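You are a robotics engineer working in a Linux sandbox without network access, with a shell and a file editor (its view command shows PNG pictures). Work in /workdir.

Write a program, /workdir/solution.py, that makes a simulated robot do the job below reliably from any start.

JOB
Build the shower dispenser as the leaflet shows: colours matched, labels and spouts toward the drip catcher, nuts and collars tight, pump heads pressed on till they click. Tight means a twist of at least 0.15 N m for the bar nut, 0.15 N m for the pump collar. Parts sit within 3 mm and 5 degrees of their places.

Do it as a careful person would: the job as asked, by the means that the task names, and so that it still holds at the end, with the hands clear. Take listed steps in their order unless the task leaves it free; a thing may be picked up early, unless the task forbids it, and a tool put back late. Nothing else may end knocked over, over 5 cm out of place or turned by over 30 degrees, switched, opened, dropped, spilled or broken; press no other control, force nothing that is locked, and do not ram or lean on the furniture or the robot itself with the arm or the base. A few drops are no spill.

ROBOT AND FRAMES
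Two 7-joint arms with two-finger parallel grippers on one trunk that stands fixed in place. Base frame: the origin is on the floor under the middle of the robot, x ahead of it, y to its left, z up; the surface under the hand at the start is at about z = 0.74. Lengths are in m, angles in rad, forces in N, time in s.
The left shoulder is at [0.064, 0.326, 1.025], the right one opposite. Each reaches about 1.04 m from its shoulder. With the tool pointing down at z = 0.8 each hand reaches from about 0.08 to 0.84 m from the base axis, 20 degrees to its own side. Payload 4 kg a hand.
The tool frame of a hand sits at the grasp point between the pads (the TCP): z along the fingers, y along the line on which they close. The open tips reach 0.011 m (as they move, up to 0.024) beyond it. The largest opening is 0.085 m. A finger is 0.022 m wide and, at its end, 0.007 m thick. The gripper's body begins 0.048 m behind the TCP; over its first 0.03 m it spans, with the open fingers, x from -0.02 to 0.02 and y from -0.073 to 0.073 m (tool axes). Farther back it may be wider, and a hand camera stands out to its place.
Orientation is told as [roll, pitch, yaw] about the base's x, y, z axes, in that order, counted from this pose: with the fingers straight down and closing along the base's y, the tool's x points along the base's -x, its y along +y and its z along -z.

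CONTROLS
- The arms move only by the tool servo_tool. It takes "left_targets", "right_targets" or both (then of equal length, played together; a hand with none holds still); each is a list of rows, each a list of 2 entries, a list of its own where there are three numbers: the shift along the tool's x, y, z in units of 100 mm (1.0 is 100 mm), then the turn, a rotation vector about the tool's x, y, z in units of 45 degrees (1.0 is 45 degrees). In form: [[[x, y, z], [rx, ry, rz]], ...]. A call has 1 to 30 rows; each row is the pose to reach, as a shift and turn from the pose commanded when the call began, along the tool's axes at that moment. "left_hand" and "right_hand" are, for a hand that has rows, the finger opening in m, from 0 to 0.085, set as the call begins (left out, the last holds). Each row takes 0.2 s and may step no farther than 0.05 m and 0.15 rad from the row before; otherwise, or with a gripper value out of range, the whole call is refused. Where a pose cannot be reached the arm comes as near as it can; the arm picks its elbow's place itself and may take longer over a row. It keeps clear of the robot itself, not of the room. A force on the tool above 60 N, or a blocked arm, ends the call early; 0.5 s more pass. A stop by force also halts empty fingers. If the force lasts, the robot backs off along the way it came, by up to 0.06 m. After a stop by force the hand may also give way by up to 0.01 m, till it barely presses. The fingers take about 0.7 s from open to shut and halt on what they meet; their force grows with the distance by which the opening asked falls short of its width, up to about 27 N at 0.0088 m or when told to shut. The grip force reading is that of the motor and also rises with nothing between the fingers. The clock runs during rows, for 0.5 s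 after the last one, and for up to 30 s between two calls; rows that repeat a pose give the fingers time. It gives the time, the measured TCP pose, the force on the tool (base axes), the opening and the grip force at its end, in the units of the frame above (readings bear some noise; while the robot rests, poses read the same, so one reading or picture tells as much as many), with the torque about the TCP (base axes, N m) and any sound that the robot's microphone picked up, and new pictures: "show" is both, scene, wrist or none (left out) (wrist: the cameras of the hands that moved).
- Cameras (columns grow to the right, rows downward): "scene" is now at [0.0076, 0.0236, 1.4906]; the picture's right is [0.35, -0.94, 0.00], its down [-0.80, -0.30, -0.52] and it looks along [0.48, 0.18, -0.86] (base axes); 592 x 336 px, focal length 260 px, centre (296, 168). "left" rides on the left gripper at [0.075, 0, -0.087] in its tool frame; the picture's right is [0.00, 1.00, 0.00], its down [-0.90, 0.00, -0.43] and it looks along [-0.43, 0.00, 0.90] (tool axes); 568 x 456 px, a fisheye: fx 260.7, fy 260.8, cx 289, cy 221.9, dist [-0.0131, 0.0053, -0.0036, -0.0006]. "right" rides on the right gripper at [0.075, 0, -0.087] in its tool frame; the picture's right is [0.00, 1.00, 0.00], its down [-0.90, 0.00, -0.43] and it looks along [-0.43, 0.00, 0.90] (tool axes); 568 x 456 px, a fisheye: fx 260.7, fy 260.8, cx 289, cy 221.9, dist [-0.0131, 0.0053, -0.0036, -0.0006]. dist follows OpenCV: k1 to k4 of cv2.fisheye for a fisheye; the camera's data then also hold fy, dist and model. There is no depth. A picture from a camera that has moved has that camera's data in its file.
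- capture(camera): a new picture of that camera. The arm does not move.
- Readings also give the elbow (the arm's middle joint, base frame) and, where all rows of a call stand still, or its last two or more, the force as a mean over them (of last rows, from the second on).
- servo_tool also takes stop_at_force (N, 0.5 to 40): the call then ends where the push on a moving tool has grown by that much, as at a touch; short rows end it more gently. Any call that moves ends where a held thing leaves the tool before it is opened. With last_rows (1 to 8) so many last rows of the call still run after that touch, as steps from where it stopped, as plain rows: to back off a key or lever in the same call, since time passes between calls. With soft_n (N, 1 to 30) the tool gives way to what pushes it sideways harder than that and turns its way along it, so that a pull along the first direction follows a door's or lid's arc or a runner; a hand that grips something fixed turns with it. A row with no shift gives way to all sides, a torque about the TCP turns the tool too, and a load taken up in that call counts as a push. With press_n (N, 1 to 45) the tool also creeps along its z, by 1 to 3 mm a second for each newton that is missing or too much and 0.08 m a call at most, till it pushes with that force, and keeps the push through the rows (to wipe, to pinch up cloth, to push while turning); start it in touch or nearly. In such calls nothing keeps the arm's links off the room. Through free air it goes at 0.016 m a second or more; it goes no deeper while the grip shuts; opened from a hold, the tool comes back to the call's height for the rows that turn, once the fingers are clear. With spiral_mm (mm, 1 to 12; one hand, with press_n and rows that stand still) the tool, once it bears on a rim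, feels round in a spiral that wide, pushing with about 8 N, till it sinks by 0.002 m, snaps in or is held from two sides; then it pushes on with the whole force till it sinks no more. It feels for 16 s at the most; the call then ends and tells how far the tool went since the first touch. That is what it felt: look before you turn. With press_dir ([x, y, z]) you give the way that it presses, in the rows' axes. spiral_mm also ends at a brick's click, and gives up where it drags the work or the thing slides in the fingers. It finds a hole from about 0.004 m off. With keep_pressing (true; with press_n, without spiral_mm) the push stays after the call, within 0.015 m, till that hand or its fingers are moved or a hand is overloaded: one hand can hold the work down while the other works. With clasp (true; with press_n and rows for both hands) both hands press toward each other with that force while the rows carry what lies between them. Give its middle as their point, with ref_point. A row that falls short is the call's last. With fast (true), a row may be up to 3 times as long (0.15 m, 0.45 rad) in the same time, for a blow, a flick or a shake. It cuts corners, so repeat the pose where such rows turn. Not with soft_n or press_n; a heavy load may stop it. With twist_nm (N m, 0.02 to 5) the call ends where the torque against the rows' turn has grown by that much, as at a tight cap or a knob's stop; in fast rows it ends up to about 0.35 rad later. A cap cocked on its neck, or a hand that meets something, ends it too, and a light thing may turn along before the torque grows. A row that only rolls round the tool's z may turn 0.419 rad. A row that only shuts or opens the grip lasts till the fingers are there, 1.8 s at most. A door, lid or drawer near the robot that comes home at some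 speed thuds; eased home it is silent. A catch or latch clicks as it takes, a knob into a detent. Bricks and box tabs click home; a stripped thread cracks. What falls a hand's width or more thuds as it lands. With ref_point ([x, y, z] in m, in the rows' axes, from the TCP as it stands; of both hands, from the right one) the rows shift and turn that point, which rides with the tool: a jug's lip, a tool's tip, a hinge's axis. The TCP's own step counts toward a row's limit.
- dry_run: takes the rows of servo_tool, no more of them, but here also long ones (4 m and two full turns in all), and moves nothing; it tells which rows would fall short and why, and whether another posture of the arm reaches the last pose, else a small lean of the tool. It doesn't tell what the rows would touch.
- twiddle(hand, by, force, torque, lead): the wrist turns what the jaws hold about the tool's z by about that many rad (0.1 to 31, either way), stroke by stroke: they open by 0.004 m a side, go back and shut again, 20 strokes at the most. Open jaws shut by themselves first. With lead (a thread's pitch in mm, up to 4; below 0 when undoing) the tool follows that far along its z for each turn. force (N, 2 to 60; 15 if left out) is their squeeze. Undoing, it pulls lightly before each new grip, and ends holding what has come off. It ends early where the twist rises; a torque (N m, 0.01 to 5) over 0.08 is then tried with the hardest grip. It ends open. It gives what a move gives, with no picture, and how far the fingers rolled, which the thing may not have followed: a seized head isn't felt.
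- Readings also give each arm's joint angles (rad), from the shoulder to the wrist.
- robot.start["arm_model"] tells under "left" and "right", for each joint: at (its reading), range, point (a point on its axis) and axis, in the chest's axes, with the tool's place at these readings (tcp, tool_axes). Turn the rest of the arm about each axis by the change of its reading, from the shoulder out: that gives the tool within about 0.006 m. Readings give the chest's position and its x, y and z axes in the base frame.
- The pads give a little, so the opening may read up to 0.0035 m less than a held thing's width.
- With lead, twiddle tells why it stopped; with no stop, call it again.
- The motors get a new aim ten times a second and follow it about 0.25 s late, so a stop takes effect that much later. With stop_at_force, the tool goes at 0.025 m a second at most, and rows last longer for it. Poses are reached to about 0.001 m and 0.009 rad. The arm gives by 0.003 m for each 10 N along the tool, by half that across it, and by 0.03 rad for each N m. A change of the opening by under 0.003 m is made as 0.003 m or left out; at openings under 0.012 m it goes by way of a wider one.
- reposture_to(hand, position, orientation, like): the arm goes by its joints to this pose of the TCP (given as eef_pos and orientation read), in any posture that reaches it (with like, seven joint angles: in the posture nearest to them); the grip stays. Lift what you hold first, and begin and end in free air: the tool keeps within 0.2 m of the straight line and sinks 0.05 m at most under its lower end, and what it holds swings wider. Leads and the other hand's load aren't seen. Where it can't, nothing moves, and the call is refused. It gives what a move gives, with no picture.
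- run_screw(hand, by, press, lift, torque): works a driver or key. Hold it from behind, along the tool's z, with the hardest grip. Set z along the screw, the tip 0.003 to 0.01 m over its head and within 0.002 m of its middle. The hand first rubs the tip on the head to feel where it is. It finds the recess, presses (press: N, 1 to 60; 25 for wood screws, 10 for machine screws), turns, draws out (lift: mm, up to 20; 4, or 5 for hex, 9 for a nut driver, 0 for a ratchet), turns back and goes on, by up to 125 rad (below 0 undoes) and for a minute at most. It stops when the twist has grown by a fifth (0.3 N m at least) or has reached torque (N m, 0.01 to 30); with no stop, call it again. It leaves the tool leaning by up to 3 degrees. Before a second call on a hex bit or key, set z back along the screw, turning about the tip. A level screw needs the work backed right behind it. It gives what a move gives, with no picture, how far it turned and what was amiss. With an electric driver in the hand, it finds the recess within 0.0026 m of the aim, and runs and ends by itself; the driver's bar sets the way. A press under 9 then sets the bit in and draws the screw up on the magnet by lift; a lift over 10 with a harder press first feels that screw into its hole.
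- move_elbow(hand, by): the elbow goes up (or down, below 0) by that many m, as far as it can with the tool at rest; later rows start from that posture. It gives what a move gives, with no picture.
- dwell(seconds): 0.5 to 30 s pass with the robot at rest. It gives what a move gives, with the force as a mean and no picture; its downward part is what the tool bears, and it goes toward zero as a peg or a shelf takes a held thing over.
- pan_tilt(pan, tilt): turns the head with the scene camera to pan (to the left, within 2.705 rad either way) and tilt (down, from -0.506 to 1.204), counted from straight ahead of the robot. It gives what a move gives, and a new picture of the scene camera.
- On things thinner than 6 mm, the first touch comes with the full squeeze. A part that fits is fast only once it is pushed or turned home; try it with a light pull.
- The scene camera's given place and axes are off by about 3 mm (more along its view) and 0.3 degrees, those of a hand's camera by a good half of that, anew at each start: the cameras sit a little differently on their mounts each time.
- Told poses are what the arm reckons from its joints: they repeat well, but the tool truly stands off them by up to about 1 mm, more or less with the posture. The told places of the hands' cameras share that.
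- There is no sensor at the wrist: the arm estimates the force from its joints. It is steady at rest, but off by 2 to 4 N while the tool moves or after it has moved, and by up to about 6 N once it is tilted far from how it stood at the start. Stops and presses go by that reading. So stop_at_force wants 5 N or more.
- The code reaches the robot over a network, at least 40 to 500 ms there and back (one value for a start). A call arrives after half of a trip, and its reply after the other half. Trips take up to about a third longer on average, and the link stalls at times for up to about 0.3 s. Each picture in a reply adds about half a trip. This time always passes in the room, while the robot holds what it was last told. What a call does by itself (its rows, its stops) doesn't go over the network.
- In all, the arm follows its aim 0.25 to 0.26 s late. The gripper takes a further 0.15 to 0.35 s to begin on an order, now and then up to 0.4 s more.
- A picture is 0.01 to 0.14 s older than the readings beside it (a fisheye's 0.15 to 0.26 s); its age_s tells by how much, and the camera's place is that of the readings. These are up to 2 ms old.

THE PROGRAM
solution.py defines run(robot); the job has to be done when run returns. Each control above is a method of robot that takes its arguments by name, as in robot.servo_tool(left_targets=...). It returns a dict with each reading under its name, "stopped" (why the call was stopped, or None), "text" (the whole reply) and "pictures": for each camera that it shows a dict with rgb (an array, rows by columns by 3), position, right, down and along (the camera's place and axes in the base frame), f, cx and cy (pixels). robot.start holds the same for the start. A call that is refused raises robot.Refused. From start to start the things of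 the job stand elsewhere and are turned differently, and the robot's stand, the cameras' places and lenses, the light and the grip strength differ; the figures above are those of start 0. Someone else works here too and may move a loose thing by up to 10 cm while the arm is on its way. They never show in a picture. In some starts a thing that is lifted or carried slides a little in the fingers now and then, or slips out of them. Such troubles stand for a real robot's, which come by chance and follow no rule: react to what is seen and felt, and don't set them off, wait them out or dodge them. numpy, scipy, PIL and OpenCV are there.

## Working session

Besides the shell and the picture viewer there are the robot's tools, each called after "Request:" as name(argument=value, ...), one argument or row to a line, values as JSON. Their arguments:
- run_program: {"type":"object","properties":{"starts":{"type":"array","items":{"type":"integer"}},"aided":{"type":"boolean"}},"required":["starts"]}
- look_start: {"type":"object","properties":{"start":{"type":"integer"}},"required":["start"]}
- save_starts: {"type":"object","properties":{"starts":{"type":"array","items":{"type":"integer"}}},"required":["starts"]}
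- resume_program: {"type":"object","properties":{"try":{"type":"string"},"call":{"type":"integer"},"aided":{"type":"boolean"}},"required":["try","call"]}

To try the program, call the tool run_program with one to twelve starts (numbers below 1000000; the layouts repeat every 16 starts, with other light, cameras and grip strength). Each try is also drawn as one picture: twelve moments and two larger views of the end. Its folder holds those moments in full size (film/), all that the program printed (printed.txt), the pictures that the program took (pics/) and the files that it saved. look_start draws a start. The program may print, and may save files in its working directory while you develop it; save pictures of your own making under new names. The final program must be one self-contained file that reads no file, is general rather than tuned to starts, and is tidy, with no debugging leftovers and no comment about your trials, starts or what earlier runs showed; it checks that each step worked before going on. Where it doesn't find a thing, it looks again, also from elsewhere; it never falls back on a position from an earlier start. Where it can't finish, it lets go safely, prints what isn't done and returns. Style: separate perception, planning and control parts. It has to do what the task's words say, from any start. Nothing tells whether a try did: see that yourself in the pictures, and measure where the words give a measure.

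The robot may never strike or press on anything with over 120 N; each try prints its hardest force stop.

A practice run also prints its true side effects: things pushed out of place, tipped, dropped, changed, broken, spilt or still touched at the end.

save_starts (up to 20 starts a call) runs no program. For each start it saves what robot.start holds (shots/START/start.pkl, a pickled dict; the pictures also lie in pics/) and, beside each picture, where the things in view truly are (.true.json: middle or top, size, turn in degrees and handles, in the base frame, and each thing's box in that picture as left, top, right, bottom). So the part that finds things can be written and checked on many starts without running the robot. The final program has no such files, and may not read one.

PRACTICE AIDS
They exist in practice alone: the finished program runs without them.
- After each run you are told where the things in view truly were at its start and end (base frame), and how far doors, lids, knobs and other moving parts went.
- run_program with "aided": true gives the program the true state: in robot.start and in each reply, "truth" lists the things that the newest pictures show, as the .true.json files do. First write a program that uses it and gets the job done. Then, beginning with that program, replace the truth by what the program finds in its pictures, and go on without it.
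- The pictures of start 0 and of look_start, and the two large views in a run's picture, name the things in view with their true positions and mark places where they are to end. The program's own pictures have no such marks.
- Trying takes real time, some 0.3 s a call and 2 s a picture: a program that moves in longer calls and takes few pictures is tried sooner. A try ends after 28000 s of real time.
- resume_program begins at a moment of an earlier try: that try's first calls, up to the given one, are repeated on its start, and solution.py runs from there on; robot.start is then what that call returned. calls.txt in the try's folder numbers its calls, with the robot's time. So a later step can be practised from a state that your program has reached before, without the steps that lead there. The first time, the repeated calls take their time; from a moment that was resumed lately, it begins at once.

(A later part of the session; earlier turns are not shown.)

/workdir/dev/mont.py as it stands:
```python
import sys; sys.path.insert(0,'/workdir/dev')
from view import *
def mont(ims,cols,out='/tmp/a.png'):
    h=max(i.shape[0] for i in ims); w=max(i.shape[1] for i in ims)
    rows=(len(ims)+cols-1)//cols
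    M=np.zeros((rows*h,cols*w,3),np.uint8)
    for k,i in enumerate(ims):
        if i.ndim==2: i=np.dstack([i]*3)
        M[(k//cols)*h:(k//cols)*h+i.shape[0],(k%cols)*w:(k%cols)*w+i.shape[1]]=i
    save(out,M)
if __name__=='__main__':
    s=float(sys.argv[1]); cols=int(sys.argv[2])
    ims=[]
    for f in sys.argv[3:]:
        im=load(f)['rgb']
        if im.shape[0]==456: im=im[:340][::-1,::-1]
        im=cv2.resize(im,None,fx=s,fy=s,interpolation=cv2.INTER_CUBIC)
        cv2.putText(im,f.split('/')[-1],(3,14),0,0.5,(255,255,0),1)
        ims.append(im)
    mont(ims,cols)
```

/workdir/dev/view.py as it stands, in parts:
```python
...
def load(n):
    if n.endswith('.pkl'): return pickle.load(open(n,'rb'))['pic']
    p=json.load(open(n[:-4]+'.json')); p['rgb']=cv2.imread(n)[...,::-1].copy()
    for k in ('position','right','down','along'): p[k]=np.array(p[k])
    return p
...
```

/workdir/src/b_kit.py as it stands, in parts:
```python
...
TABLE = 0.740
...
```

```bash
cd /workdir; for f in build hooks.py extra.py lib.py tape.py show.py sub.py replay.py py; do echo "=== $f"; cat dev/$f; done; ls runs | tail -20; ls /tmp/*.py
```

```text
=== build
#!/bin/bash
# dev/build            -> with harness;  dev/build final -> clean;  dev/build RUN CALL -> harness, resuming
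cd /workdir
if [ "$1" = final ]; then cat src/[a-f]_*.py > solution.py; exit; fi
R=None; [ -n "$1" ] && R="('/workdir/runs/$1', $2)"
{ cat src/[a-f]_*.py dev/hooks.py; echo "RESUME = $R"; [ -f dev/extra.py ] && cat dev/extra.py; } > solution.py
python3 -c "import solution" 
=== hooks.py


# ---------------- development harness (not part of the final program) ----------------
import os, pickle, time, traceback, glob as _glob
np.set_printoptions(suppress=True, linewidth=220, precision=4)
class Tape:
    def __init__(self, robot, old=None, upto=None):
        self.robot, self.log, self.n = robot, [], 0
        self.Refused = robot.Refused if robot else RuntimeError
        self.old, self.upto, self.truth = [], upto, {}
        if old:
            with open(old + '/tape.pkl', 'rb') as f:
                try:
                    while True: self.old.append(pickle.load(f))
                except EOFError: pass
        self.out = open('tape.pkl', 'wb') if robot else None
        self.start = self.back(0) if old else robot.start
        self.keep('start', {}, self.start)
    def back(self, n):
        r = dict(self.old[n][2]); r['pictures'] = {k: dict(p, rgb=cv2.imdecode(p['png'], 1)) for k, p in (r.get('pictures') or {}).items() if 'png' in p}
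        return r
    def keep(self, name, kw, r):
        self.reply = r
        slim = dict(r, pictures={k: {'png': p['png'] if 'png' in p else cv2.imencode('.png', p['rgb'])[1], **{a: b for a, b in p.items() if a != 'rgb'}} for k, p in (r.get('pictures') or {}).items()})
        if self.out: pickle.dump((name, kw, slim), self.out); self.out.flush()
        if r.get('truth') is not None: self.truth = r['truth']
    def __getattr__(self, name):
        def call(**kw):
            self.n += 1
            if self.old and self.n <= (self.upto or 10**9):
                if self.n >= len(self.old): raise SystemExit('tape ends')
                if self.old[self.n][0] != name or sorted(self.old[self.n][1]) != sorted(kw) or (name == 'servo_tool' and 'left_targets' in kw and np.abs(np.subtract(kw['left_targets'][-1], self.old[self.n][1]['left_targets'][-1])).max() > .1):
                    print('  !! tape differs at', self.n, name, sorted(kw), self.old[self.n][0], sorted(self.old[self.n][1]))
                    if not self.robot: raise SystemExit
                r = self.back(self.n)
            else:
                r = getattr(self.robot, name)(**kw)
            self.keep(name, kw, r)
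            if r.get('heard') or (r['stopped'] and 'changed by as much' not in r['stopped']): say('   ~', name, r.get('heard'), r['stopped'])
            if 'spiral_mm' in kw: say('   ~spiral', r.get('the left tool went since the first touch'))
            return r
        return call
_print = print
def print(*a, **k):
    if not TAPE.robot: return _print(*a, **k)
    with open('log.txt', 'a') as f: _print(*a, file=f)
    if not str(a[0]).startswith('[') and not str(a[0]).startswith('Trying'): _print(*a)
def say(*a): print(f"[{TAPE.n} {TAPE.reply['t']:.0f}s]", *a)
def note(tag, **k):
    if TAPE.robot:
        with open('notes.pkl', 'ab') as f: pickle.dump((tag, TAPE.n, k), f)
def mm(v): return np.round(np.asarray(v) * 1000, 1)
def dpose(a, b):
    d = inverse(a) @ b; return f"{mm(d[:3,3])} {np.round(np.degrees(turn_of(d[:3,:3])),1)}"
def spy(owner, name, after):
    inner = getattr(owner, name) if not isinstance(owner, dict) else owner[name]
    def outer(*a, **k):
        r = inner(*a, **k); after(r, *a, **k); return r
    owner.__setitem__(name, outer) if isinstance(owner, dict) else setattr(owner, name, outer)
def before(owner, name, first):
    inner = getattr(owner, name)
    def outer(*a, **k):
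        first(*a, **k); return inner(*a, **k)
    setattr(owner, name, outer)
LAST = {}
spy(globals(), 'fit', lambda r, views, shape, pose, leeway, in_hand=False: (LAST.update(fit=r, start=pose, views=views, shape=shape), in_hand and say(f'   in hand {r.score:.2f} seen {r.seen:.2f}', mm(views[0].hand_pose[:3,:3].T @ (carry(r.pose, UP*shape.top) - carry(pose, UP*shape.top))), np.round(np.degrees(views[0].hand_pose[:3,:3].T @ turn_of(r.pose[:3,:3] @ pose[:3,:3].T)), 1))))
spy(globals(), 'settled', lambda r, views, thing, pose: len(views) == 2 and say(f"   at {r[:3,3]} yaw {np.degrees(yaw_of(r)):.0f} tilt {np.degrees(tilt_of(r)):.0f} free z {pose[2,3]:.4f} score {LAST['fit'].score:.2f}"))
spy(globals(), 'discover', lambda r, plan, t, o: (r is None or TAPE.n > 20) and say('   found', t.kind.name, t.colour or '', r and f'{r.pose[:3,3]} {np.degrees(yaw_of(r.pose)):.0f} {np.degrees(tilt_of(r.pose)):.0f} {r.score:.2f}'))
spy(globals(), 'sighted', lambda r, views, t, pose, reach: r is None and reach != 0.003 and say('   not sighted', t.kind.name, f"{LAST['fit'].score:.2f} {LAST['fit'].seen:.2f}"))
spy(Builder, 'calibrate', lambda r, b: say('mount', mm(b.mount), 'stand', b.stand.position, np.degrees(yaw_of(b.stand.pose)).round(1)))
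before(Builder, 'install', lambda b, step: say('STEP', step, f'cpu {time.process_time():.0f}'))
spy(Builder, 'pick', lambda r, b, t, step: say(f'   picked w {b.arm.width:.4f} yaw-mid {b.arm.hand.yaw - b.reach.middle_yaw(b.arm.hand.position):.2f} pitch {b.arm.hand.pitch:.2f} dev', mm(b.arm.hand.position - b.arm.commanded.position)))
spy(Builder, 'true_seat', lambda r, b, step, views: say(f"   seat {r[:3,3]} guide {dpose(b.seat(step), r)[:20]} score {LAST['fit'].score:.2f} seen {LAST['fit'].seen:.2f} stand yaw {np.degrees(yaw_of(b.stand.pose)):.1f}"))
spy(Builder, 'insert', lambda r, b, goal: say(f'   inserted left {r*1000:.1f} dev', mm(b.arm.hand.position - goal.position), 'F', b.arm.force, f'pitch {b.arm.hand.pitch:.2f}'))
spy(Builder, 'measure', lambda r, b, step, *a: say(f"   measured {dpose(LAST['start'], LAST['fit'].pose)} score {LAST['fit'].score:.2f}"))
spy(Arm, 'twiddle', lambda r, a, *x: say('   twiddle', r, a.hand.position))
before(Builder, 'check_grip', lambda b, view: note('grip', kind=b.load.thing.kind.name, in_tool=b.load.in_tool, mount=b.mount))
_run = run
def run(robot, old=None, upto=None):
    global TAPE
    cv2.setNumThreads(1)
    if robot and RESUME: old, upto = RESUME
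    TAPE = Tape(robot, old, upto)
    try: _run(TAPE)
    except Exception: print(traceback.format_exc())
    say('END', f'cpu {time.process_time():.0f}')
=== extra.py

def _ref(r, b, t, step):
    b.move(hold=1, show='wrist'); note('ref', kind=t.kind.name, in_tool=b.load.in_tool, mount=b.mount)
spy(Builder, 'pick', _ref)
=== lib.py
import sys,pickle,time,glob; sys.path.insert(0,'/workdir/dev')
for _f in sorted(glob.glob('/workdir/src/[a-f]_*.py')): exec(compile(open(_f).read(),_f,'exec'))
np.set_printoptions(suppress=True,linewidth=200,precision=4)
import mont as _m
def data(s,mount=np.zeros(6)):
    d=pickle.load(open(glob.glob(f'/workdir/runs/*_start{s}/data.pkl')[0],'rb')); V={}
    for l in d['log']: V.setdefault(l['tag'],[]).append(View(l['pic'],mount,frame(l['p'],l['axes']),l['w']))
    return V,d['truth']
def draw(view,shape,pose,half=None,scale=4,in_hand=False,text='',gamma=0.7):
    t=Trace(view,shape,pose,in_hand); c=t.pixels.mean(0) if len(t.pixels) else view.project(pose[:3,3])
    half=half or int(np.abs(t.pixels-c).max()+12); 
    M=np.array([[scale,0,-(c[0]-half)*scale],[0,scale,-(c[1]-half)*scale]],float)
    im=cv2.warpAffine((np.clip(view.rgb/255,0,1)**gamma*255).astype(np.uint8),M,(int(2*half*scale),)*2,flags=cv2.INTER_CUBIC)
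    for p,w in zip(t.pixels,t.weights/t.edges[:,SHARE]*.002): cv2.circle(im,tuple(((M[:,:2]@p+M[:,2])*16).astype(int)),16,(255,0,0) if w>.9 else (255,255,0) if w>.35 else (255,0,255),-1,cv2.LINE_AA,4)
    cv2.putText(im,text,(3,14),0,0.5,(255,255,255),3); cv2.putText(im,text,(3,14),0,0.5,(0,0,0),1); return im
def truth_pose(t):
    n=t['name']; y=np.radians(t['yaw']); c=np.array(t['centre'])
    if 'stand' in n: return upright(at_height(c+0.027*heading(y+np.pi/2),TABLE),y)
    if 'head' in n: return upright(at_height(c+0.0195*heading(y+np.pi/2),TRAY),y)
    return upright(at_height(c,t['foot_top_z'][0]),y)
def caldata(s):
    V,T=data(s); st=[truth_pose(t) for t in T if 'stand' in t['name']][0]
    m,p=calibrate(V['cal'],st)
    for vs in V.values():
        for v in vs: v.remount(m)
    return V,T,m,p,st
from tape import tape
def hand_at(r):
    a,b,c=r['left_orientation']; return Hand(np.array(r['left_eef_pos']),c,b,a)
def tview(T,n,mount=np.zeros(6),held=None):
    r=T[n][2]; p=r['pictures']['left']; h=hand_at(r).pose
    return View(dict(p,rgb=cv2.imdecode(p['png'],1)),mount,h,r['left_grip_width'],held and (held[0],h@held[1]))
def mm(v): return np.round(np.asarray(v)*1000,1)
def notes(run):
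    out=[]
    with open(f'/workdir/runs/{run}/notes.pkl','rb') as f:
        try:
            while True: out.append(pickle.load(f))
        except EOFError: return out
KINDS={k.name:k for k in (CATCHERS,FLASKS,BARS,NUTS,RINGS,CORES,COLLARS,HEADS)}
=== tape.py
import sys,pickle,numpy as np
np.set_printoptions(suppress=True,linewidth=200,precision=4)
def tape(run):
    out=[]
    with open(f'/workdir/runs/{run}/tape.pkl','rb') as f:
        try:
            while True: out.append(pickle.load(f))
        except EOFError: return out
if __name__=='__main__':
    T=tape(sys.argv[1])
    for n in range(int(sys.argv[2]),min(int(sys.argv[3])+1,len(T))):
        name,kw,r=T[n]; k={a:b for a,b in kw.items() if 'targets' not in a}
        print(n,f"{r['t']:.1f}",name[:5],len(kw.get('left_targets',[])),*(f'{a[:6]}={b}' if not isinstance(b,float) else f'{a[:6]}={b:.3f}' for a,b in k.items()),np.array(r['left_eef_pos']),np.round(r['left_orientation'][1:],2),'w',r['left_grip_width'],'F',np.array(r['left_ft_force']),r.get('heard') or '',(r['stopped'] or '')[:70].replace('(left hand)','').replace('stopped in ',''))
        if len(sys.argv)>4:
            for t in r.get('truth') or []:
                if sys.argv[4] in t['name']: print('      ',t['name'],t['centre'],t['yaw'],t['tilt'],t['foot_top_z'])
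=== show.py
# dev/py dev/show.py RUN scale cols [crop x0,y0,x1,y1] calls...
import sys,cv2,numpy as np,mont
from tape import tape
run,s,cols,*rest=sys.argv[1:]; crop=(0,0,568,380)
if ',' in rest[0]: crop=tuple(map(int,rest.pop(0).split(',')))
T=tape(run); ims=[]
for n in rest:
    if ':' in n: run,n=n.split(':'); T=tape(run)
    n=int(n)
    while not T[n][2]['pictures']: n+=1
    im=cv2.imdecode(T[n][2]['pictures']['left']['png'],1)[crop[1]:crop[3],crop[0]:crop[2]]
    im=cv2.resize(((im/255)**.75*255).astype(np.uint8),None,fx=float(s),fy=float(s),interpolation=cv2.INTER_CUBIC); cv2.putText(im,str(n),(3,14),0,0.5,(255,255,0),1); ims.append(im)
mont.mont(ims,int(cols))
=== sub.py
def sub(f,a,b):
    import glob
    f=glob.glob(f'/workdir/src/{f}*')[0] if len(f)==1 else f
    s=open(f).read(); assert s.count(a)==1,(f,a,s.count(a)); open(f,'w').write(s.replace(a,b))
=== replay.py
from lib import *
exec(open('/workdir/dev/hooks.py').read()); RESUME=None
if __name__=='__main__': run(None,'/workdir/runs/'+sys.argv[1])
=== py
#!/bin/bash
PYTHONPATH=$PYTHONPATH:/workdir/dev exec python3 "$@"
016_start22
016_start23
016_start24
016_start25
016_start26
016_start27
017_start4
018_start4
019_start4
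020_start4
021_start1
021_start4
022_start32
022_start33
022_start34
022_start35
022_start37
022_start38
022_start39
022_start40
/tmp/g.py
/tmp/sub.py
/tmp/t1.py
/tmp/t10.py
/tmp/t11.py
/tmp/t12.py
/tmp/t13.py
/tmp/t14.py
/tmp/t15.py
/tmp/t16.py
/tmp/t17.py
/tmp/t2.py
/tmp/t3.py
/tmp/t4.py
/tmp/t5.py
/tmp/t6.py
/tmp/t7.py
/tmp/t8.py
/tmp/t9.py
```

View /workdir/start0/pics/000_scene.png

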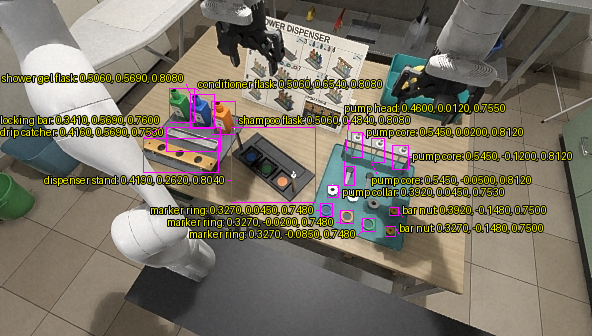

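```bash
cd /workdir; ls runs/022_start39 | head -30; cat runs/022_start39/log.txt | head -150
```

```text
calls.txt
film
film.png
log.txt
notes.pkl
pics
printed.txt
solution.py
tape.pkl
[25 101s] mount [-0.2 -1.7  0.3 -3.8  1.   1.3] stand [0.4621 0.3069 0.74  ] -92.1
[25 101s] STEP middle drip catcher cpu 32
[30 118s]    at [0.4237 0.6506 0.744 ] yaw 91 tilt 0 free z 0.7439 score 0.92
[33 123s]    picked w 0.0341 yaw-mid 0.81 pitch -0.00 dev [0.3 0.2 0.1]
[39 140s]    in hand 0.86 seen 0.48 [-2.3  0.9  0.1] [-0. -0. -0.]
[39 140s]    in hand 0.74 seen 0.49 [-4.2  0.4  2.8] [-0.  -4.6 -0.8]
[39 140s]    seat [0.3981 0.3093 0.752 ] guide [0. 0. 0.] [ 0.  0.  score 0.74 seen 0.49 stand yaw -92.1
[43 157s]    ~ servo_tool None stopped in row 2 (left hand): it sank and bears again, or is held from two sides; the commanded pose is now the measured one
[43 157s]    ~spiral [0.0003, 0.0012, -0.0046]
[44 158s]    inserted left -0.2 dev [ 0.2  1.4 -0.2] F [ 5.3  0.6 -0.1] pitch -0.02
[47 164s]    measured [0.2 0.3 1.1] [ 0.  0. -0.] score 0.96
[47 164s] STEP orange flask cpu 34
[54 181s]    at [0.5156 0.5681 0.744 ] yaw -89 tilt 0 free z 0.7439 score 0.83
[57 188s]    picked w 0.0499 yaw-mid 1.12 pitch 0.00 dev [ 0.2 -0.1  0.4]
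[63 201s]    in hand 0.62 seen 0.29 [-0.9 -1.1  0.3] [ 0.  -1.3 -0. ]
[63 201s]    in hand 0.46 seen 0.32 [-4.5 -0.3  3.7] [-0.   2.5  0.1]
[63 201s]    seat [0.465  0.3792 0.752 ] guide [-0.1  0.1 -0. ] [ 0 score 0.96 seen 1.00 stand yaw -92.1
[67 211s]    ~ servo_tool None stopped in row 2 (left hand): it sank and bears again, or is held from two sides; the commanded pose is now the measured one
[67 211s]    ~spiral [0.0002, -0.0029, -0.0116]
[68 212s]    inserted left 0.2 dev [ 0.4 -3.7  0.2] F [-0.1  0.4  3.1] pitch 0.02
[71 217s]    measured [0.4 0.  1. ] [0.  0.  0.4] score 0.79
[71 217s] STEP green flask cpu 37
[78 232s]    at [0.5117 0.7378 0.744 ] yaw -89 tilt 0 free z 0.7442 score 0.79
[81 240s]    picked w 0.0499 yaw-mid 0.85 pitch -0.00 dev [0.  0.2 0. ]
[87 254s]    in hand 0.54 seen 0.28 [ 0.  -1.   0.4] [-0.  -1.8 -0.1]
[87 254s]    in hand 0.54 seen 0.30 [-0.5 -1.   1. ] [-0.  -0.5 -0.3]
[87 254s]    seat [0.4624 0.3074 0.752 ] guide [-0.8 -0.   0. ] [ 0 score 0.81 seen 1.00 stand yaw -92.2
[91 275s]    ~spiral [0.0017, 0.0007, 0.0005]
[92 276s]    inserted left 12.1 dev [ 1.9  0.3 12.1] F [-0.3 -1.3  1.8] pitch 0.02
Trying again: the flask doesn't go onto its seat.
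[92 276s] STEP green flask cpu 39
[97 287s]    in hand 0.56 seen 0.28 [-0.7  0.1  0.1] [ 0.   0.7 -0.4]
[97 287s]    in hand 0.56 seen 0.28 [-0.9  0.1  0.2] [ 0.   0.8 -0.5]
[97 287s]    seat [0.4626 0.307  0.752 ] guide [-0.6 -0.   0. ] [ 0 score 0.77 seen 1.00 stand yaw -92.2
[101 296s]    ~ servo_tool None stopped in row 2 (left hand): it sank and bears again, or is held from two sides; the commanded pose is now the measured one
[101 296s]    ~spiral [-0.0008, -0.0022, -0.0119]
[102 296s]    inserted left -0.2 dev [-0.7 -2.6 -0.2] F [-0.6  1.2  0.4] pitch 0.01
[105 301s]    measured [-0.3 -0.5  0.1] [ 0.   0.  -0.2] score 0.72
[105 301s] STEP blue flask cpu 40
[112 318s]    at [0.5137 0.653  0.744 ] yaw -89 tilt 0 free z 0.7437 score 0.80
[115 325s]    picked w 0.0499 yaw-mid 0.98 pitch 0.01 dev [ 0.3 -0.3  0.6]
[121 339s]    in hand 0.65 seen 0.30 [-0.3 -0.9  0.7] [-0.  -1.9  0.1]
[121 339s]    in hand 0.65 seen 0.30 [-0.7 -0.9  1.1] [ 0.  -2.1 -0. ]
[121 339s]    seat [0.4597 0.2352 0.752 ] guide [-0.1 -0.   0. ] [0. score 0.90 seen 1.00 stand yaw -92.2
[125 360s]    ~ servo_tool None stopped in row 2 (left hand): it sank and bears again, or is held from two sides; the commanded pose is now the measured one
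[125 360s]    ~spiral [0.0, -0.0016, -0.0118]
[126 361s]    inserted left -0.5 dev [ 0.4 -2.5 -0.5] F [ 0.4 -0.6  2. ] pitch 0.01
[129 366s]    measured [ 0.1  0.2 -0. ] [ 0.   0.  -0.2] score 0.76
[129 366s] STEP middle bar cpu 43
[133 379s]    at [0.3487 0.6493 0.756 ] yaw 91 tilt 0 free z 0.7559 score 0.91
[136 384s]    picked w 0.0440 yaw-mid 0.76 pitch -0.00 dev [ 0.1 -0.1 -0.2]
[140 394s]    in hand 0.81 seen 0.55 [0.3 0.6 0.3] [ 0.  -0.1  0. ]
[140 394s]    in hand 0.81 seen 0.55 [0.3 0.6 0.3] [ 0.  -0.1  0. ]
[140 394s]    seat [0.4646 0.3072 0.849 ] guide [0. 0. 0.] [0. 0. 0. score 0.81 seen 0.55 stand yaw -91.9
[144 415s]    ~spiral [-0.0007, -0.0005, 0.0]
[145 416s]    inserted left 28.1 dev [-0.3 -0.4 28.1] F [ 1.5  1.1 -0.7] pitch -0.00
Trying again: the bar doesn't go onto its seat.
[145 416s] STEP middle bar cpu 44
[148 421s]    in hand 0.80 seen 0.56 [-0.3  0.1  0. ] [-0.   0.1  0. ]
[148 421s]    in hand 0.81 seen 0.55 [-0.3  0.1  0. ] [-0.   0.1  0. ]
[148 421s]    seat [0.4621 0.3066 0.849 ] guide [0. 0. 0.] [ 0.  0.  score 0.81 seen 0.55 stand yaw -92.2
[150 425s]    inserted left -0.3 dev [ 0.4  0.1 -0.3] F [1.3 0.8 0.5] pitch -0.00
[153 430s]    measured [ 0.2  0.  -0. ] [ 0.  0. -0.] score 0.75
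[153 430s] STEP left nut cpu 46
[157 444s]    at [ 0.3266 -0.0983  0.744 ] yaw 0 tilt 0 free z 0.7440 score 0.90
[160 449s]    picked w 0.0232 yaw-mid -0.03 pitch 0.00 dev [0.6 0.4 0.4]
[164 457s]    in hand 0.71 seen 0.55 [-0.6 -0.5  0.1] [-0.   0.8  0. ]
[164 457s]    in hand 0.76 seen 0.58 [-3.6 -0.5  3.9] [ 0.  -1.9 -0. ]
[164 457s]    seat [0.4677 0.4285 0.863 ] guide [0.3 0.6 0. ] [0. 0. score 0.63 seen 1.00 stand yaw -92.2
[168 462s]    inserted left -0.1 dev [-0.1  0.4 -0.1] F [-1.5  0.5  2.9] pitch -0.01
[171 467s]    measured [-0.  -0.4 -0.2] [0. 0. 0.] score 0.77
[174 534s]    twiddle (16.406, False) [0.4679 0.4292 0.885 ]
[175 605s]    twiddle (15.708, False) [0.4681 0.4293 0.882 ]
[176 644s]    ~ twiddle None the twist at the wrist rose to the torque asked for
[176 644s]    twiddle (5.76, True) [0.468  0.4292 0.8813]
[178 647s]    measured [-0.1 -0.3 -1. ] [0. 0. 0.] score 0.77
[178 647s] STEP right nut cpu 50
[182 661s]    at [ 0.3913 -0.0984  0.744 ] yaw 0 tilt 0 free z 0.7442 score 0.91
[185 666s]    picked w 0.0239 yaw-mid 0.13 pitch 0.01 dev [ 0.7 -0.1 -0.5]
[189 673s]    in hand 0.64 seen 0.59 [-0.1  0.4  0.1] [ 0.   0.3 -0. ]
[189 673s]    in hand 0.68 seen 0.60 [-3.3  0.5  4.2] [ 0.  -3.1 -0. ]
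[189 673s]    seat [0.4568 0.1853 0.863 ] guide [-0.3 -0.8  0. ] [0. score 0.60 seen 1.00 stand yaw -92.1
[191 675s]    inserted left -0.7 dev [ 0.4  0.6 -0.7] F [3.9 1.7 1.4] pitch 0.00
[194 680s]    measured [-0.5  0.2  0.2] [ 0.  0. -0.] score 0.69
[197 747s]    twiddle (16.406, False) [0.4581 0.186  0.8862]
[198 819s]    twiddle (15.708, False) [0.4577 0.1862 0.8848]
[199 857s]    ~ twiddle None the twist at the wrist rose to the torque asked for
[199 857s]    twiddle (5.62, True) [0.4582 0.1859 0.8836]
[201 860s]    measured [-0.5  0.2 -0.5] [0. 0. 0.] score 0.54
[201 860s] STEP orange ring cpu 53
[208 877s]    at [0.3262 0.0302 0.744 ] yaw 0 tilt 0 free z 0.7446 score 0.94
[211 882s]    picked w 0.0369 yaw-mid 0.06 pitch 0.00 dev [ 0.2 -0.4  0. ]
[215 890s]    in hand 0.68 seen 0.69 [-0.2 -0.9 -0.3] [-0.  -0.6  0. ]
[215 890s]    in hand 0.68 seen 0.69 [ 0.5 -0.9 -1.2] [-0.   0.2  0. ]
[215 890s]    seat [0.4644 0.3791 0.857 ] guide [ 0.1 -0.   0. ] [0. score 0.77 seen 0.74 stand yaw -92.3
[217 893s]    inserted left 0.2 dev [-0.2 -0.1  0.2] F [ 0.4 -0.9  2.4] pitch 0.01
[220 898s]    measured [-0.  -0.  -0.1] [ 0.  0. -0.] score 0.67
[220 898s] STEP green ring cpu 56
[225 914s]    at [ 0.3262 -0.0349  0.744 ] yaw 0 tilt 0 free z 0.7450 score 0.84
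[228 918s]    picked w 0.0369 yaw-mid 0.16 pitch -0.00 dev [-0.1 -0.4 -0.1]
[232 926s]    in hand 0.68 seen 0.68 [-0.3  0.1 -0.1] [-0.  -0.1 -0. ]
[232 926s]    in hand 0.68 seen 0.68 [-0.1  0.1 -0.3] [0.  0.2 0. ]
[232 926s]    seat [0.4621 0.3071 0.857 ] guide [-0.2  0.4 -0. ] [ 0 score 0.73 seen 0.74 stand yaw -92.3
[234 930s]    inserted left -0.1 dev [ 0.4 -0.3 -0.1] F [0.3 0.  2.5] pitch 0.00
[237 935s]    measured [-0.   0.7 -0.2] [ 0.  0. -0.] score 0.65
[237 935s] STEP blue ring cpu 59
[242 949s]    at [0.3263 0.095  0.744 ] yaw 0 tilt 0 free z 0.7448 score 0.89
[245 953s]    picked w 0.0369 yaw-mid -0.06 pitch 0.00 dev [-0.2 -0.3  0.3]
[249 960s]    in hand 0.67 seen 0.68 [ 0.   0.4 -0.1] [ 0.  -0.2 -0. ]
[249 960s]    in hand 0.67 seen 0.68 [ 0.1  0.4 -0.2] [ 0.  -0.1 -0. ]
[249 960s]    seat [0.459  0.2351 0.857 ] guide [-0.1  0.2  0. ] [0. score 0.79 seen 0.74 stand yaw -92.4
[252 965s]    inserted left -0.2 dev [ 0.5 -0.  -0.2] F [ 1.9 -1.7  1.5] pitch 0.01
[255 970s]    measured [ 0.3  0.1 -0.4] [0. 0. 0.] score 0.73
[255 970s] STEP left pump core cpu 62
[257 976s]    at [0.5449 0.0708 0.748 ] yaw 90 tilt 0 free z 0.7491 score 0.60
[260 981s]    picked w 0.0136 yaw-mid -0.03 pitch -0.00 dev [ 0.7 -0.2 -0.6]
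[264 988s]    in hand 0.63 seen 0.24 [-1.1 -0.   0.2] [-0.  -0.9 -0. ]
[264 988s]    in hand 0.67 seen 0.26 [-3.8  0.1  3.4] [-0.   0.3 -0. ]
[264 988s]    seat [0.4642 0.3788 0.78  ] guide [-0.  -0.7 -0. ] [ 0 score 0.79 seen 0.74 stand yaw -92.3
[268 1000s]    inserted left -0.3 dev [ 0.4  0.  -0.3] F [1.7 0.9 0.9] pitch 0.01
[273 1008s]    measured [-0.1  0.9 -0.2] [0. 0. 0.] score 0.64
[273 1008s] STEP middle pump core cpu 66
[275 1014s]    at [0.5443 0.001  0.748 ] yaw 90 tilt 0 free z 0.7479 score 0.67
[278 1019s]    picked w 0.0136 yaw-mid 0.07 pitch -0.00 dev [-0.   0.1 -0.3]
[282 1027s]    in hand 0.63 seen 0.26 [-0.6  0.3  0.2] [ 0.  -0.7  0. ]
[282 1027s]    in hand 0.71 seen 0.27 [-4.7  0.3  5. ] [-0.   2.3 -0.2]
[282 1027s]    seat [0.462  0.3071 0.78  ] guide [-0.4 -0.1  0. ] [ 0 score 0.72 seen 0.74 stand yaw -92.3
[285 1037s]    inserted left -0.4 dev [ 0.4 -0.2 -0.4] F [0.8 1.  1.7] pitch 0.01
[290 1045s]    measured [ 0.   1.5 -0. ] [0. 0. 0.] score 0.64
[290 1045s] STEP right pump core cpu 70
[292 1051s]    at [ 0.5449 -0.0688  0.748 ] yaw 90 tilt 0 free z 0.7483 score 0.61
[295 1056s]    picked w 0.0133 yaw-mid -0.10 pitch 0.00 dev [0.2 0.3 0.1]
[299 1064s]    in hand 0.60 seen 0.24 [-0.6 -0.1  0.2] [ 0.  -0.8 -0. ]
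[299 1064s]    in hand 0.66 seen 0.24 [-3.7  0.1  4. ] [ 0.  1. -0.]
[299 1064s]    seat [0.4589 0.2354 0.78  ] guide [-0.4 -0.3  0. ] [ 0 score 0.74 seen 0.74 stand yaw -92.3
[303 1076s]    inserted left -0.1 dev [ 0.3 -0.7 -0.1] F [ 0.  -2.1  1.8] pitch 0.01
[308 1084s]    measured [0.6 1.1 0.4] [0. 0. 0.] score 0.64
[308 1084s] STEP left collar cpu 72
[312 1098s]    at [0.391  0.0954 0.744 ] yaw 0 tilt 0 free z 0.7456 score 0.82
[315 1103s]    picked w 0.0319 yaw-mid 0.09 pitch 0.00 dev [ 0.1 -0.1  0.1]
[320 1110s]    in hand 0.73 seen 0.59 [-0.8  0.   0.2] [ 0.  -0.6 -0. ]
[320 1110s]    in hand 0.72 seen 0.60 [-1.1 -0.   0.7] [ 0.  -1.2 -0. ]
[320 1110s]    seat [0.4655 0.3787 0.873 ] guide [-0.1  1.  -0. ] [ 0 score 0.70 seen 0.51 stand yaw -92.3
[322 1115s]    inserted left -0.7 dev [-0.6 -0.  -0.7] F [ 1.4 -0.4  2.2] pitch 0.01
[327 1123s]    measured [-0.1  0.2 -0.7] [0. 0. 0.] score 0.68
[331 1194s]    twiddle (16.406, False) [0.4652 0.3797 0.8958]
[332 1221s]    ~ twiddle None the twist at the wrist rose to the torque asked for
[332 1221s]    twiddle (2.513, True) [0.4654 0.3805 0.8955]
[336 1226s]    measured [-0.1 -0.2 -1. ] [ 0.  0. -0.] score 0.73
[336 1226s] STEP middle collar cpu 78
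```

```bash
cd /workdir; cat runs/022_start39/log.txt | tail -n +150; cat runs/022_start39/printed.txt | tail -40
```

```text
[336 1226s] STEP middle collar cpu 78
[343 1246s]    at [0.391  0.0305 0.744 ] yaw 0 tilt 0 free z 0.7444 score 0.93
[346 1251s]    picked w 0.0329 yaw-mid 0.47 pitch 0.00 dev [-0.7  0.2 -0.4]
[351 1259s]    in hand 0.62 seen 0.62 [-0.1  0.4  0.3] [-0.   0.4  0. ]
[351 1259s]    in hand 0.63 seen 0.62 [-0.3  0.4  0.6] [-0.   0.3  0. ]
[351 1259s]    seat [0.4632 0.3073 0.873 ] guide [-0.1  1.6  0. ] [0. score 0.70 seen 0.51 stand yaw -92.4
[353 1264s]    inserted left -0.0 dev [ 0.  -0.1 -0. ] F [2.8 0.1 1.3] pitch -0.01
[358 1272s]    measured [-1.   0.5 -0.1] [ 0.  0. -0.] score 0.67
[362 1343s]    twiddle (16.406, False) [0.4625 0.3074 0.8958]
[363 1370s]    ~ twiddle None the twist at the wrist rose to the torque asked for
[363 1370s]    twiddle (2.618, True) [0.4631 0.3081 0.8951]
[367 1374s]    measured [-0.1 -0.1 -1. ] [0. 0. 0.] score 0.71
[367 1374s] STEP right collar cpu 84
[374 1392s]    at [ 0.3912 -0.0345  0.744 ] yaw 0 tilt 0 free z 0.7443 score 0.94
[377 1398s]    picked w 0.0329 yaw-mid 0.57 pitch -0.00 dev [ 0.8 -0.2 -0. ]
[382 1407s]    in hand 0.71 seen 0.61 [0.1 0.9 0.1] [-0.   0.  -0.1]
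[382 1407s]    in hand 0.72 seen 0.63 [0.  0.9 0.1] [-0.  -0.  -0.1]
[382 1407s]    seat [0.4601 0.2339 0.873 ] guide [ 0.6  1.4 -0. ] [0. score 0.70 seen 0.51 stand yaw -92.4
[384 1412s]    inserted left -0.5 dev [-0.2  0.6 -0.5] F [ 2.1  0.1 -0.8] pitch 0.00
[389 1420s]    measured [-0.1  0.7 -0.7] [0. 0. 0.] score 0.70
[393 1490s]    twiddle (16.406, False) [0.4597 0.2357 0.8957]
[394 1517s]    ~ twiddle None the twist at the wrist rose to the torque asked for
[394 1517s]    twiddle (2.513, True) [0.4595 0.2369 0.8946]
[398 1523s]    measured [ 0.1 -0.  -0.9] [ 0.  0. -0.] score 0.73
[398 1523s] STEP left pump head cpu 88
[405 1541s]    at [0.4794 0.0628 0.744 ] yaw -90 tilt 3 free z 0.7441 score 0.68
[408 1546s]    picked w 0.0248 yaw-mid 0.58 pitch 0.05 dev [ 0.2  0.2 -0. ]
[415 1558s]    in hand 0.69 seen 0.78 [-0.2  0.1 -0.2] [0.  0.  0.1]
[415 1558s]    in hand 0.68 seen 0.78 [ 1.2  0.1 -1.9] [0.  0.7 0. ]
[415 1558s]    seat [0.4647 0.379  0.903 ] guide [-0.  0.  0.] [0. 0. score 0.33 seen 1.00 stand yaw -92.3
[419 1578s]    ~spiral [-0.0004, 0.0019, -0.0042]
[420 1579s]    inserted left -1.9 dev [ 0.2  1.9 -1.9] F [ 1.2 -5.5  7.3] pitch 0.01
[421 1581s]    ~ servo_tool snap None
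[426 1591s]    measured [-0.   0.1 -0.9] [0.  0.  0.4] score 0.79
[426 1591s] STEP middle pump head cpu 91
[433 1609s]    at [ 0.48   -0.0671  0.744 ] yaw -89 tilt 3 free z 0.7432 score 0.71
[436 1614s]    picked w 0.0248 yaw-mid 0.77 pitch 0.06 dev [ 0.1 -0.4 -0. ]
[441 1623s]    in hand 0.44 seen 0.79 [0.8 0.  0.1] [-0.  -0.2 -0.5]
[441 1623s]    in hand 0.46 seen 0.80 [-1.9  0.   3.4] [-0.  -4.  -0.6]
[441 1623s]    seat [0.4618 0.3071 0.903 ] guide [ 0. -0.  0.] [0. 0. score 0.40 seen 1.00 stand yaw -92.4
[445 1644s]    ~spiral [-0.001, 0.0018, -0.0043]
[446 1644s]    inserted left -2.3 dev [-1.2  2.1 -2.3] F [ 1.6 -2.8  5.2] pitch 0.01
[447 1646s]    ~ servo_tool snap None
[452 1655s]    measured [ 0.1 -0.4 -0.6] [ 0.   0.  -0.2] score 0.76
[452 1655s] STEP right pump head cpu 94
[459 1675s]    at [ 0.4377 -0.0122  0.746 ] yaw 121 tilt 17 free z 0.7451 score 0.71
[462 1680s]    picked w 0.0248 yaw-mid -1.88 pitch 0.14 dev [-0.7 -0.3 -0.2]
[467 1691s]    in hand 0.43 seen 0.80 [-1.8 -0.  -0.1] [ 0.  -0.4  0.3]
[467 1691s]    in hand 0.43 seen 0.78 [-2.7 -0.   1.1] [ 0.  -1.5  0.2]
[467 1691s]    seat [0.4586 0.2353 0.903 ] guide [0. 0. 0.] [0. 0. 0. score 0.45 seen 1.00 stand yaw -92.4
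[471 1700s]    ~ servo_tool None stopped in row 2 (left hand): it sank and bears again, or is held from two sides; the commanded pose is now the measured one
[471 1700s]    ~spiral [0.0026, -0.0001, -0.0063]
[472 1701s]    inserted left -1.2 dev [ 3.4 -0.2 -1.2] F [1.4 0.2 0.3] pitch -0.15
[479 1713s]    measured [0.4 0.8 4.3] [ 0.   0.  -0.4] score 0.76
[480 1715s] END cpu 96
```

View /workdir/runs/022_start39/film.png

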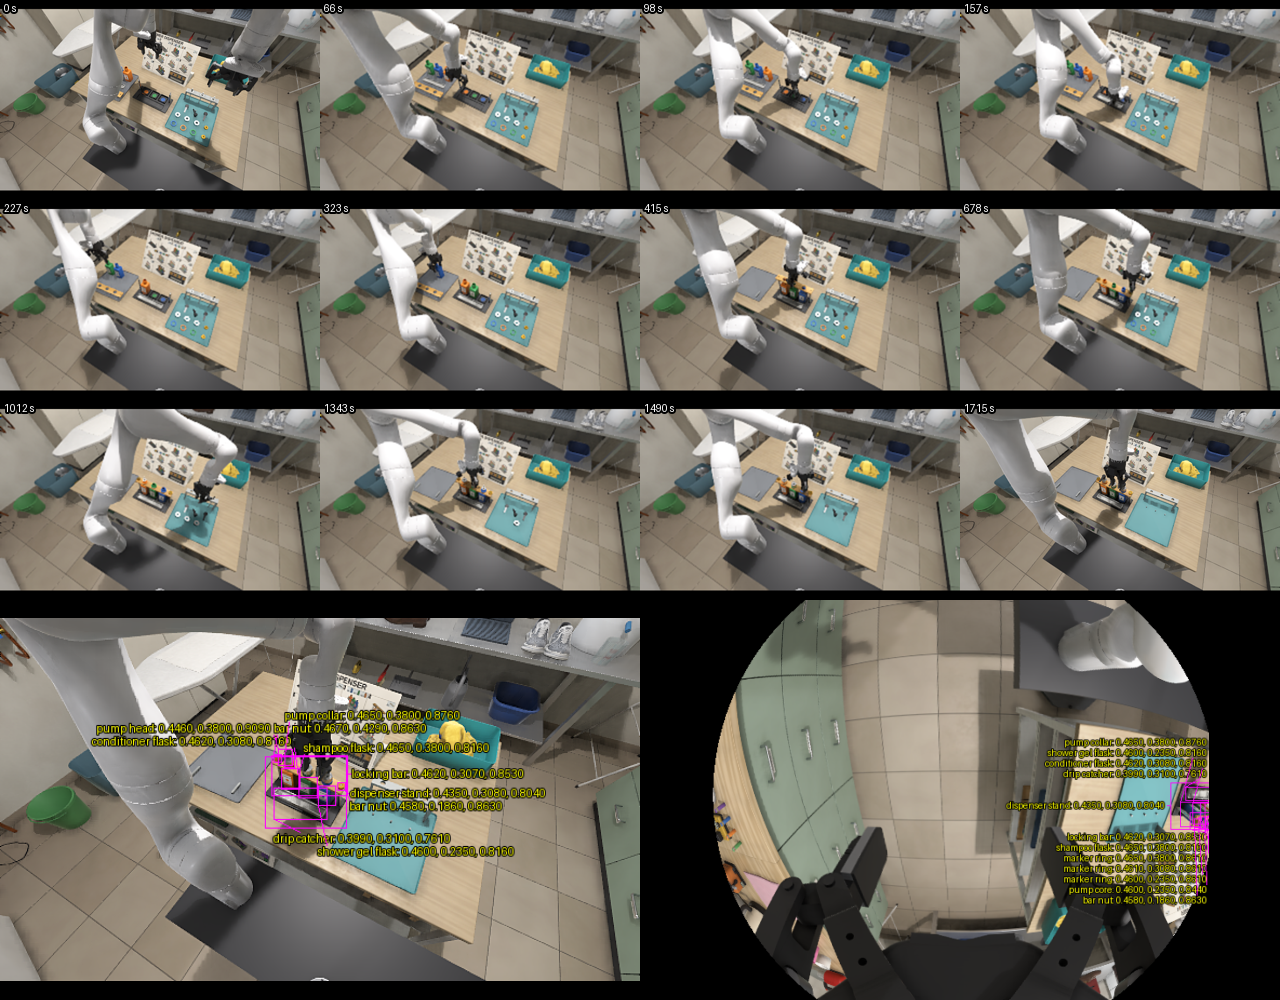

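```bash
cd /workdir; tail -42 runs/022_start38/log.txt; python3 dev/tape.py 022_start39 468 476; dev/py dev/show.py 022_start38 1 2 470 474 478 484
```

```text
[406 1501s]    seat [0.553  0.2639 0.8687] guide [ 1.7 -1.  -0. ] [ 0 score 0.71 seen 0.51 stand yaw 10.1
[409 1507s]    inserted left 0.7 dev [-0.5 -0.1  0.7] F [-3.4 -0.1  0.1] pitch -0.00
[412 1512s]    measured [ 0.1 -0.5  0.4] [0. 0. 0.] score 0.76
[415 1582s]    twiddle (16.057, False) [0.55   0.2665 0.8916]
[416 1618s]    ~ twiddle None the twist at the wrist rose to the torque asked for
[416 1618s]    twiddle (3.159, True) [0.5502 0.2669 0.8911]
[421 1624s]    measured [ 0.4 -0.  -0.1] [ 0.  0. -0.] score 0.66
[421 1624s] STEP left pump head cpu 88
[428 1643s]    at [ 0.5387 -0.1606  0.744 ] yaw -90 tilt 9 free z 0.7428 score 0.69
[431 1648s]    picked w 0.0251 yaw-mid 0.81 pitch 0.15 dev [-1.4  0.1 -0.3]
[436 1658s]    in hand 0.67 seen 0.78 [0.5 0.7 0.1] [-0.   0.2 -2.2]
[436 1658s]    in hand 0.56 seen 0.81 [-6.3  0.7  6.8] [-0.   5.3 -1.1]
[436 1658s]    seat [0.4097 0.2388 0.8987] guide [-0.1 -0.4  0. ] [0. score 0.65 seen 1.00 stand yaw 10.2
[439 1677s]    ~spiral [0.0019, -0.0018, -0.0003]
[440 1679s]    inserted left 8.6 dev [ 3.1 -2.6  8.6] F [-3.  -1.2 -2.3] pitch -0.01
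Trying again: the pump head doesn't go onto its seat.
[440 1679s] STEP left pump head cpu 90
[446 1686s]    in hand 0.69 seen 0.78 [-0.5  0.3  0.5] [-0.   3.5 -2.5]
[446 1686s]    in hand 0.39 seen 0.78 [1.5 0.1 0.8] [ -0.  -13.9  -1.6]
[446 1686s]    seat [0.4096 0.2391 0.8987] guide [-0.2 -0.2  0. ] [0. score 0.66 seen 1.00 stand yaw 10.2
[449 1706s]    ~spiral [0.0003, -0.0006, 0.0]
[450 1707s]    inserted left 7.9 dev [ 1.  -1.7  7.9] F [ 0.  -0.3  0.9] pitch -0.07
Trying again: the pump head doesn't go onto its seat.
[450 1707s] STEP left pump head cpu 91
[456 1715s]    in hand 0.79 seen 0.79 [-1.1 -0.3  0.4] [-0.1  2.7 -0.8]
[456 1715s]    in hand 0.80 seen 0.80 [-5.7 -0.2  5.5] [-0.1  1.6 -1. ]
[456 1715s]    seat [0.4089 0.2389 0.8987] guide [-0.4 -0.1  0. ] [ 0 score 0.69 seen 1.00 stand yaw 10.2
[461 1737s]    ~spiral [-0.0009, 0.0014, -0.0021]
[462 1738s]    inserted left -0.4 dev [ 0.3  2.5 -0.4] F [ 0.2 -1.   7.5] pitch -0.12
[463 1740s]    ~ servo_tool snap None
[468 1749s]    measured [-0.3 -0.1 -0.8] [0.  0.  0.1] score 0.71
[468 1749s] STEP middle pump head cpu 93
Trying again: there is no room to grasp the pump head.
[469 1754s] STEP middle pump head cpu 94
Trying again: there is no room to grasp the pump head.
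[470 1757s] STEP middle pump head cpu 94
Trying again: the pump head has moved.
[474 1768s] STEP middle pump head cpu 95
Trying again: the pump head has moved.
[479 1782s] STEP middle pump head cpu 96
Stopped: the pump head has moved. Not done: middle pump head, right pump head.
[485 1798s] END cpu 97
468 1692.0 servo 1 [0.4594 0.2359 0.9472] [-0.15  3.1 ] w 0.0248 F [ 2.4 -0.4 -0.1]  
469 1693.4 servo 4 stop_a=6.000 [0.4599 0.2351 0.9433] [-0.15  3.1 ] w 0.0248 F [1.6 0.4 0.9]  row 4 : the force on the tool changed by as much
470 1694.7 servo 3 stop_a=6.000 [0.4601 0.235  0.9433] [-0.15  3.1 ] w 0.0248 F [1.4 0.3 1.1]  row 3 : the force on the tool changed by as much
471 1700.3 servo 2 press_=8 spiral=2.500 press_=[np.float64(0.14487146616036387), np.float64(4.336808689942018e-19), np.float64(0.9894504829917191)] [0.4633 0.235  0.9372] [-0.15  3.1 ] w 0.0248 F [1.4 0.3 0.7]  row 2 : it sank and bears again, or is held from
472 1701.0 servo 1 stop_a=6.000 [0.4632 0.235  0.9372] [-0.15  3.1 ] w 0.0248 F [1.4 0.2 0.3]  
473 1703.2 servo 8 [0.4621 0.2348 0.9368] [-0.14  3.1 ] w 0.0248 F [3.7 0.5 9. ]  
474 1704.3 servo 3 [0.4619 0.2347 0.9364] [-0.14  3.1 ] w 0.0248 F [ 4.   0.8 10.8]  
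475 1706.7 servo 5 left_h=0.033 [0.462  0.2347 0.9366] [-0.14  3.1 ] w 0.0325 F [ 2.7 -0.2  0.5]  
476 1708.0 servo 3 show=wrist [0.4597 0.2347 0.9668] [-0.14  3.1 ] w 0.0325 F [ 1.2 -0.5  0.1]  
```

View /tmp/a.png

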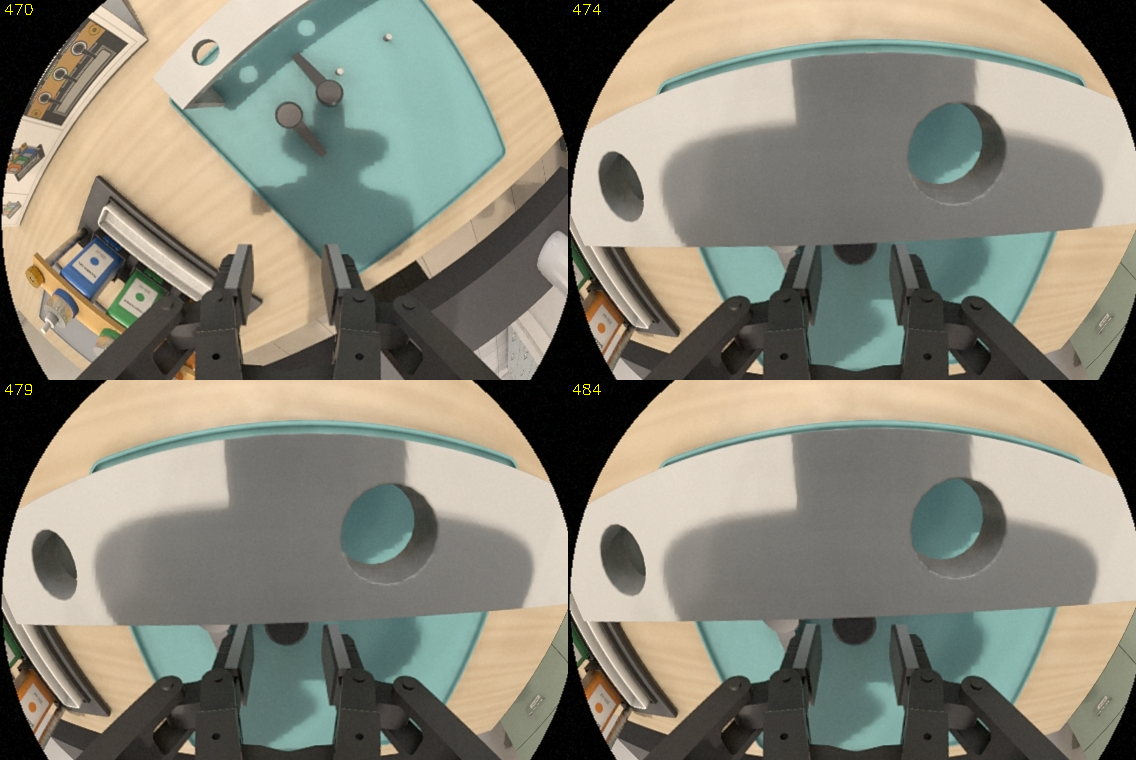

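```bash
cd /workdir; ls shots; cat > /tmp/t20.py <<'E'
from lib import *
import json
ims=[]
for s in range(16):
    d=pickle.load(open(f'/workdir/shots/{s}/start.pkl','rb')); p=d['pictures']['scene']
    A=np.column_stack([p[k] for k in ('right','down','along')])
    xs=np.arange(1.15,0.1,-0.004); ys=np.arange(0.95,-0.5,-0.004)
    Y,X=np.meshgrid(ys,xs); P=(np.dstack([X,Y,np.full_like(X,TABLE)])-p['position'])@A
    im=cv2.remap(p['rgb'],(p['cx']+p['f']*P[...,0]/P[...,2]).astype('f4'),(p['cy']+p['f']*P[...,1]/P[...,2]).astype('f4'),cv2.INTER_LINEAR)
    for x in (0.7,0.8): im[int((1.15-x)/.004),::4]=(255,0,0)
    cv2.putText(im,str(s),(3,14),0,0.5,(255,255,0),1)
    ims.append(im)
_m.mont(ims,4)
E
sed -i 's/_m.mont/mont.mont/; 1a import mont' /tmp/t20.py; dev/py /tmp/t20.py
```

```text
0
1
10
11
12
13
14
15
2
3
4
5
6
7
8
9
```

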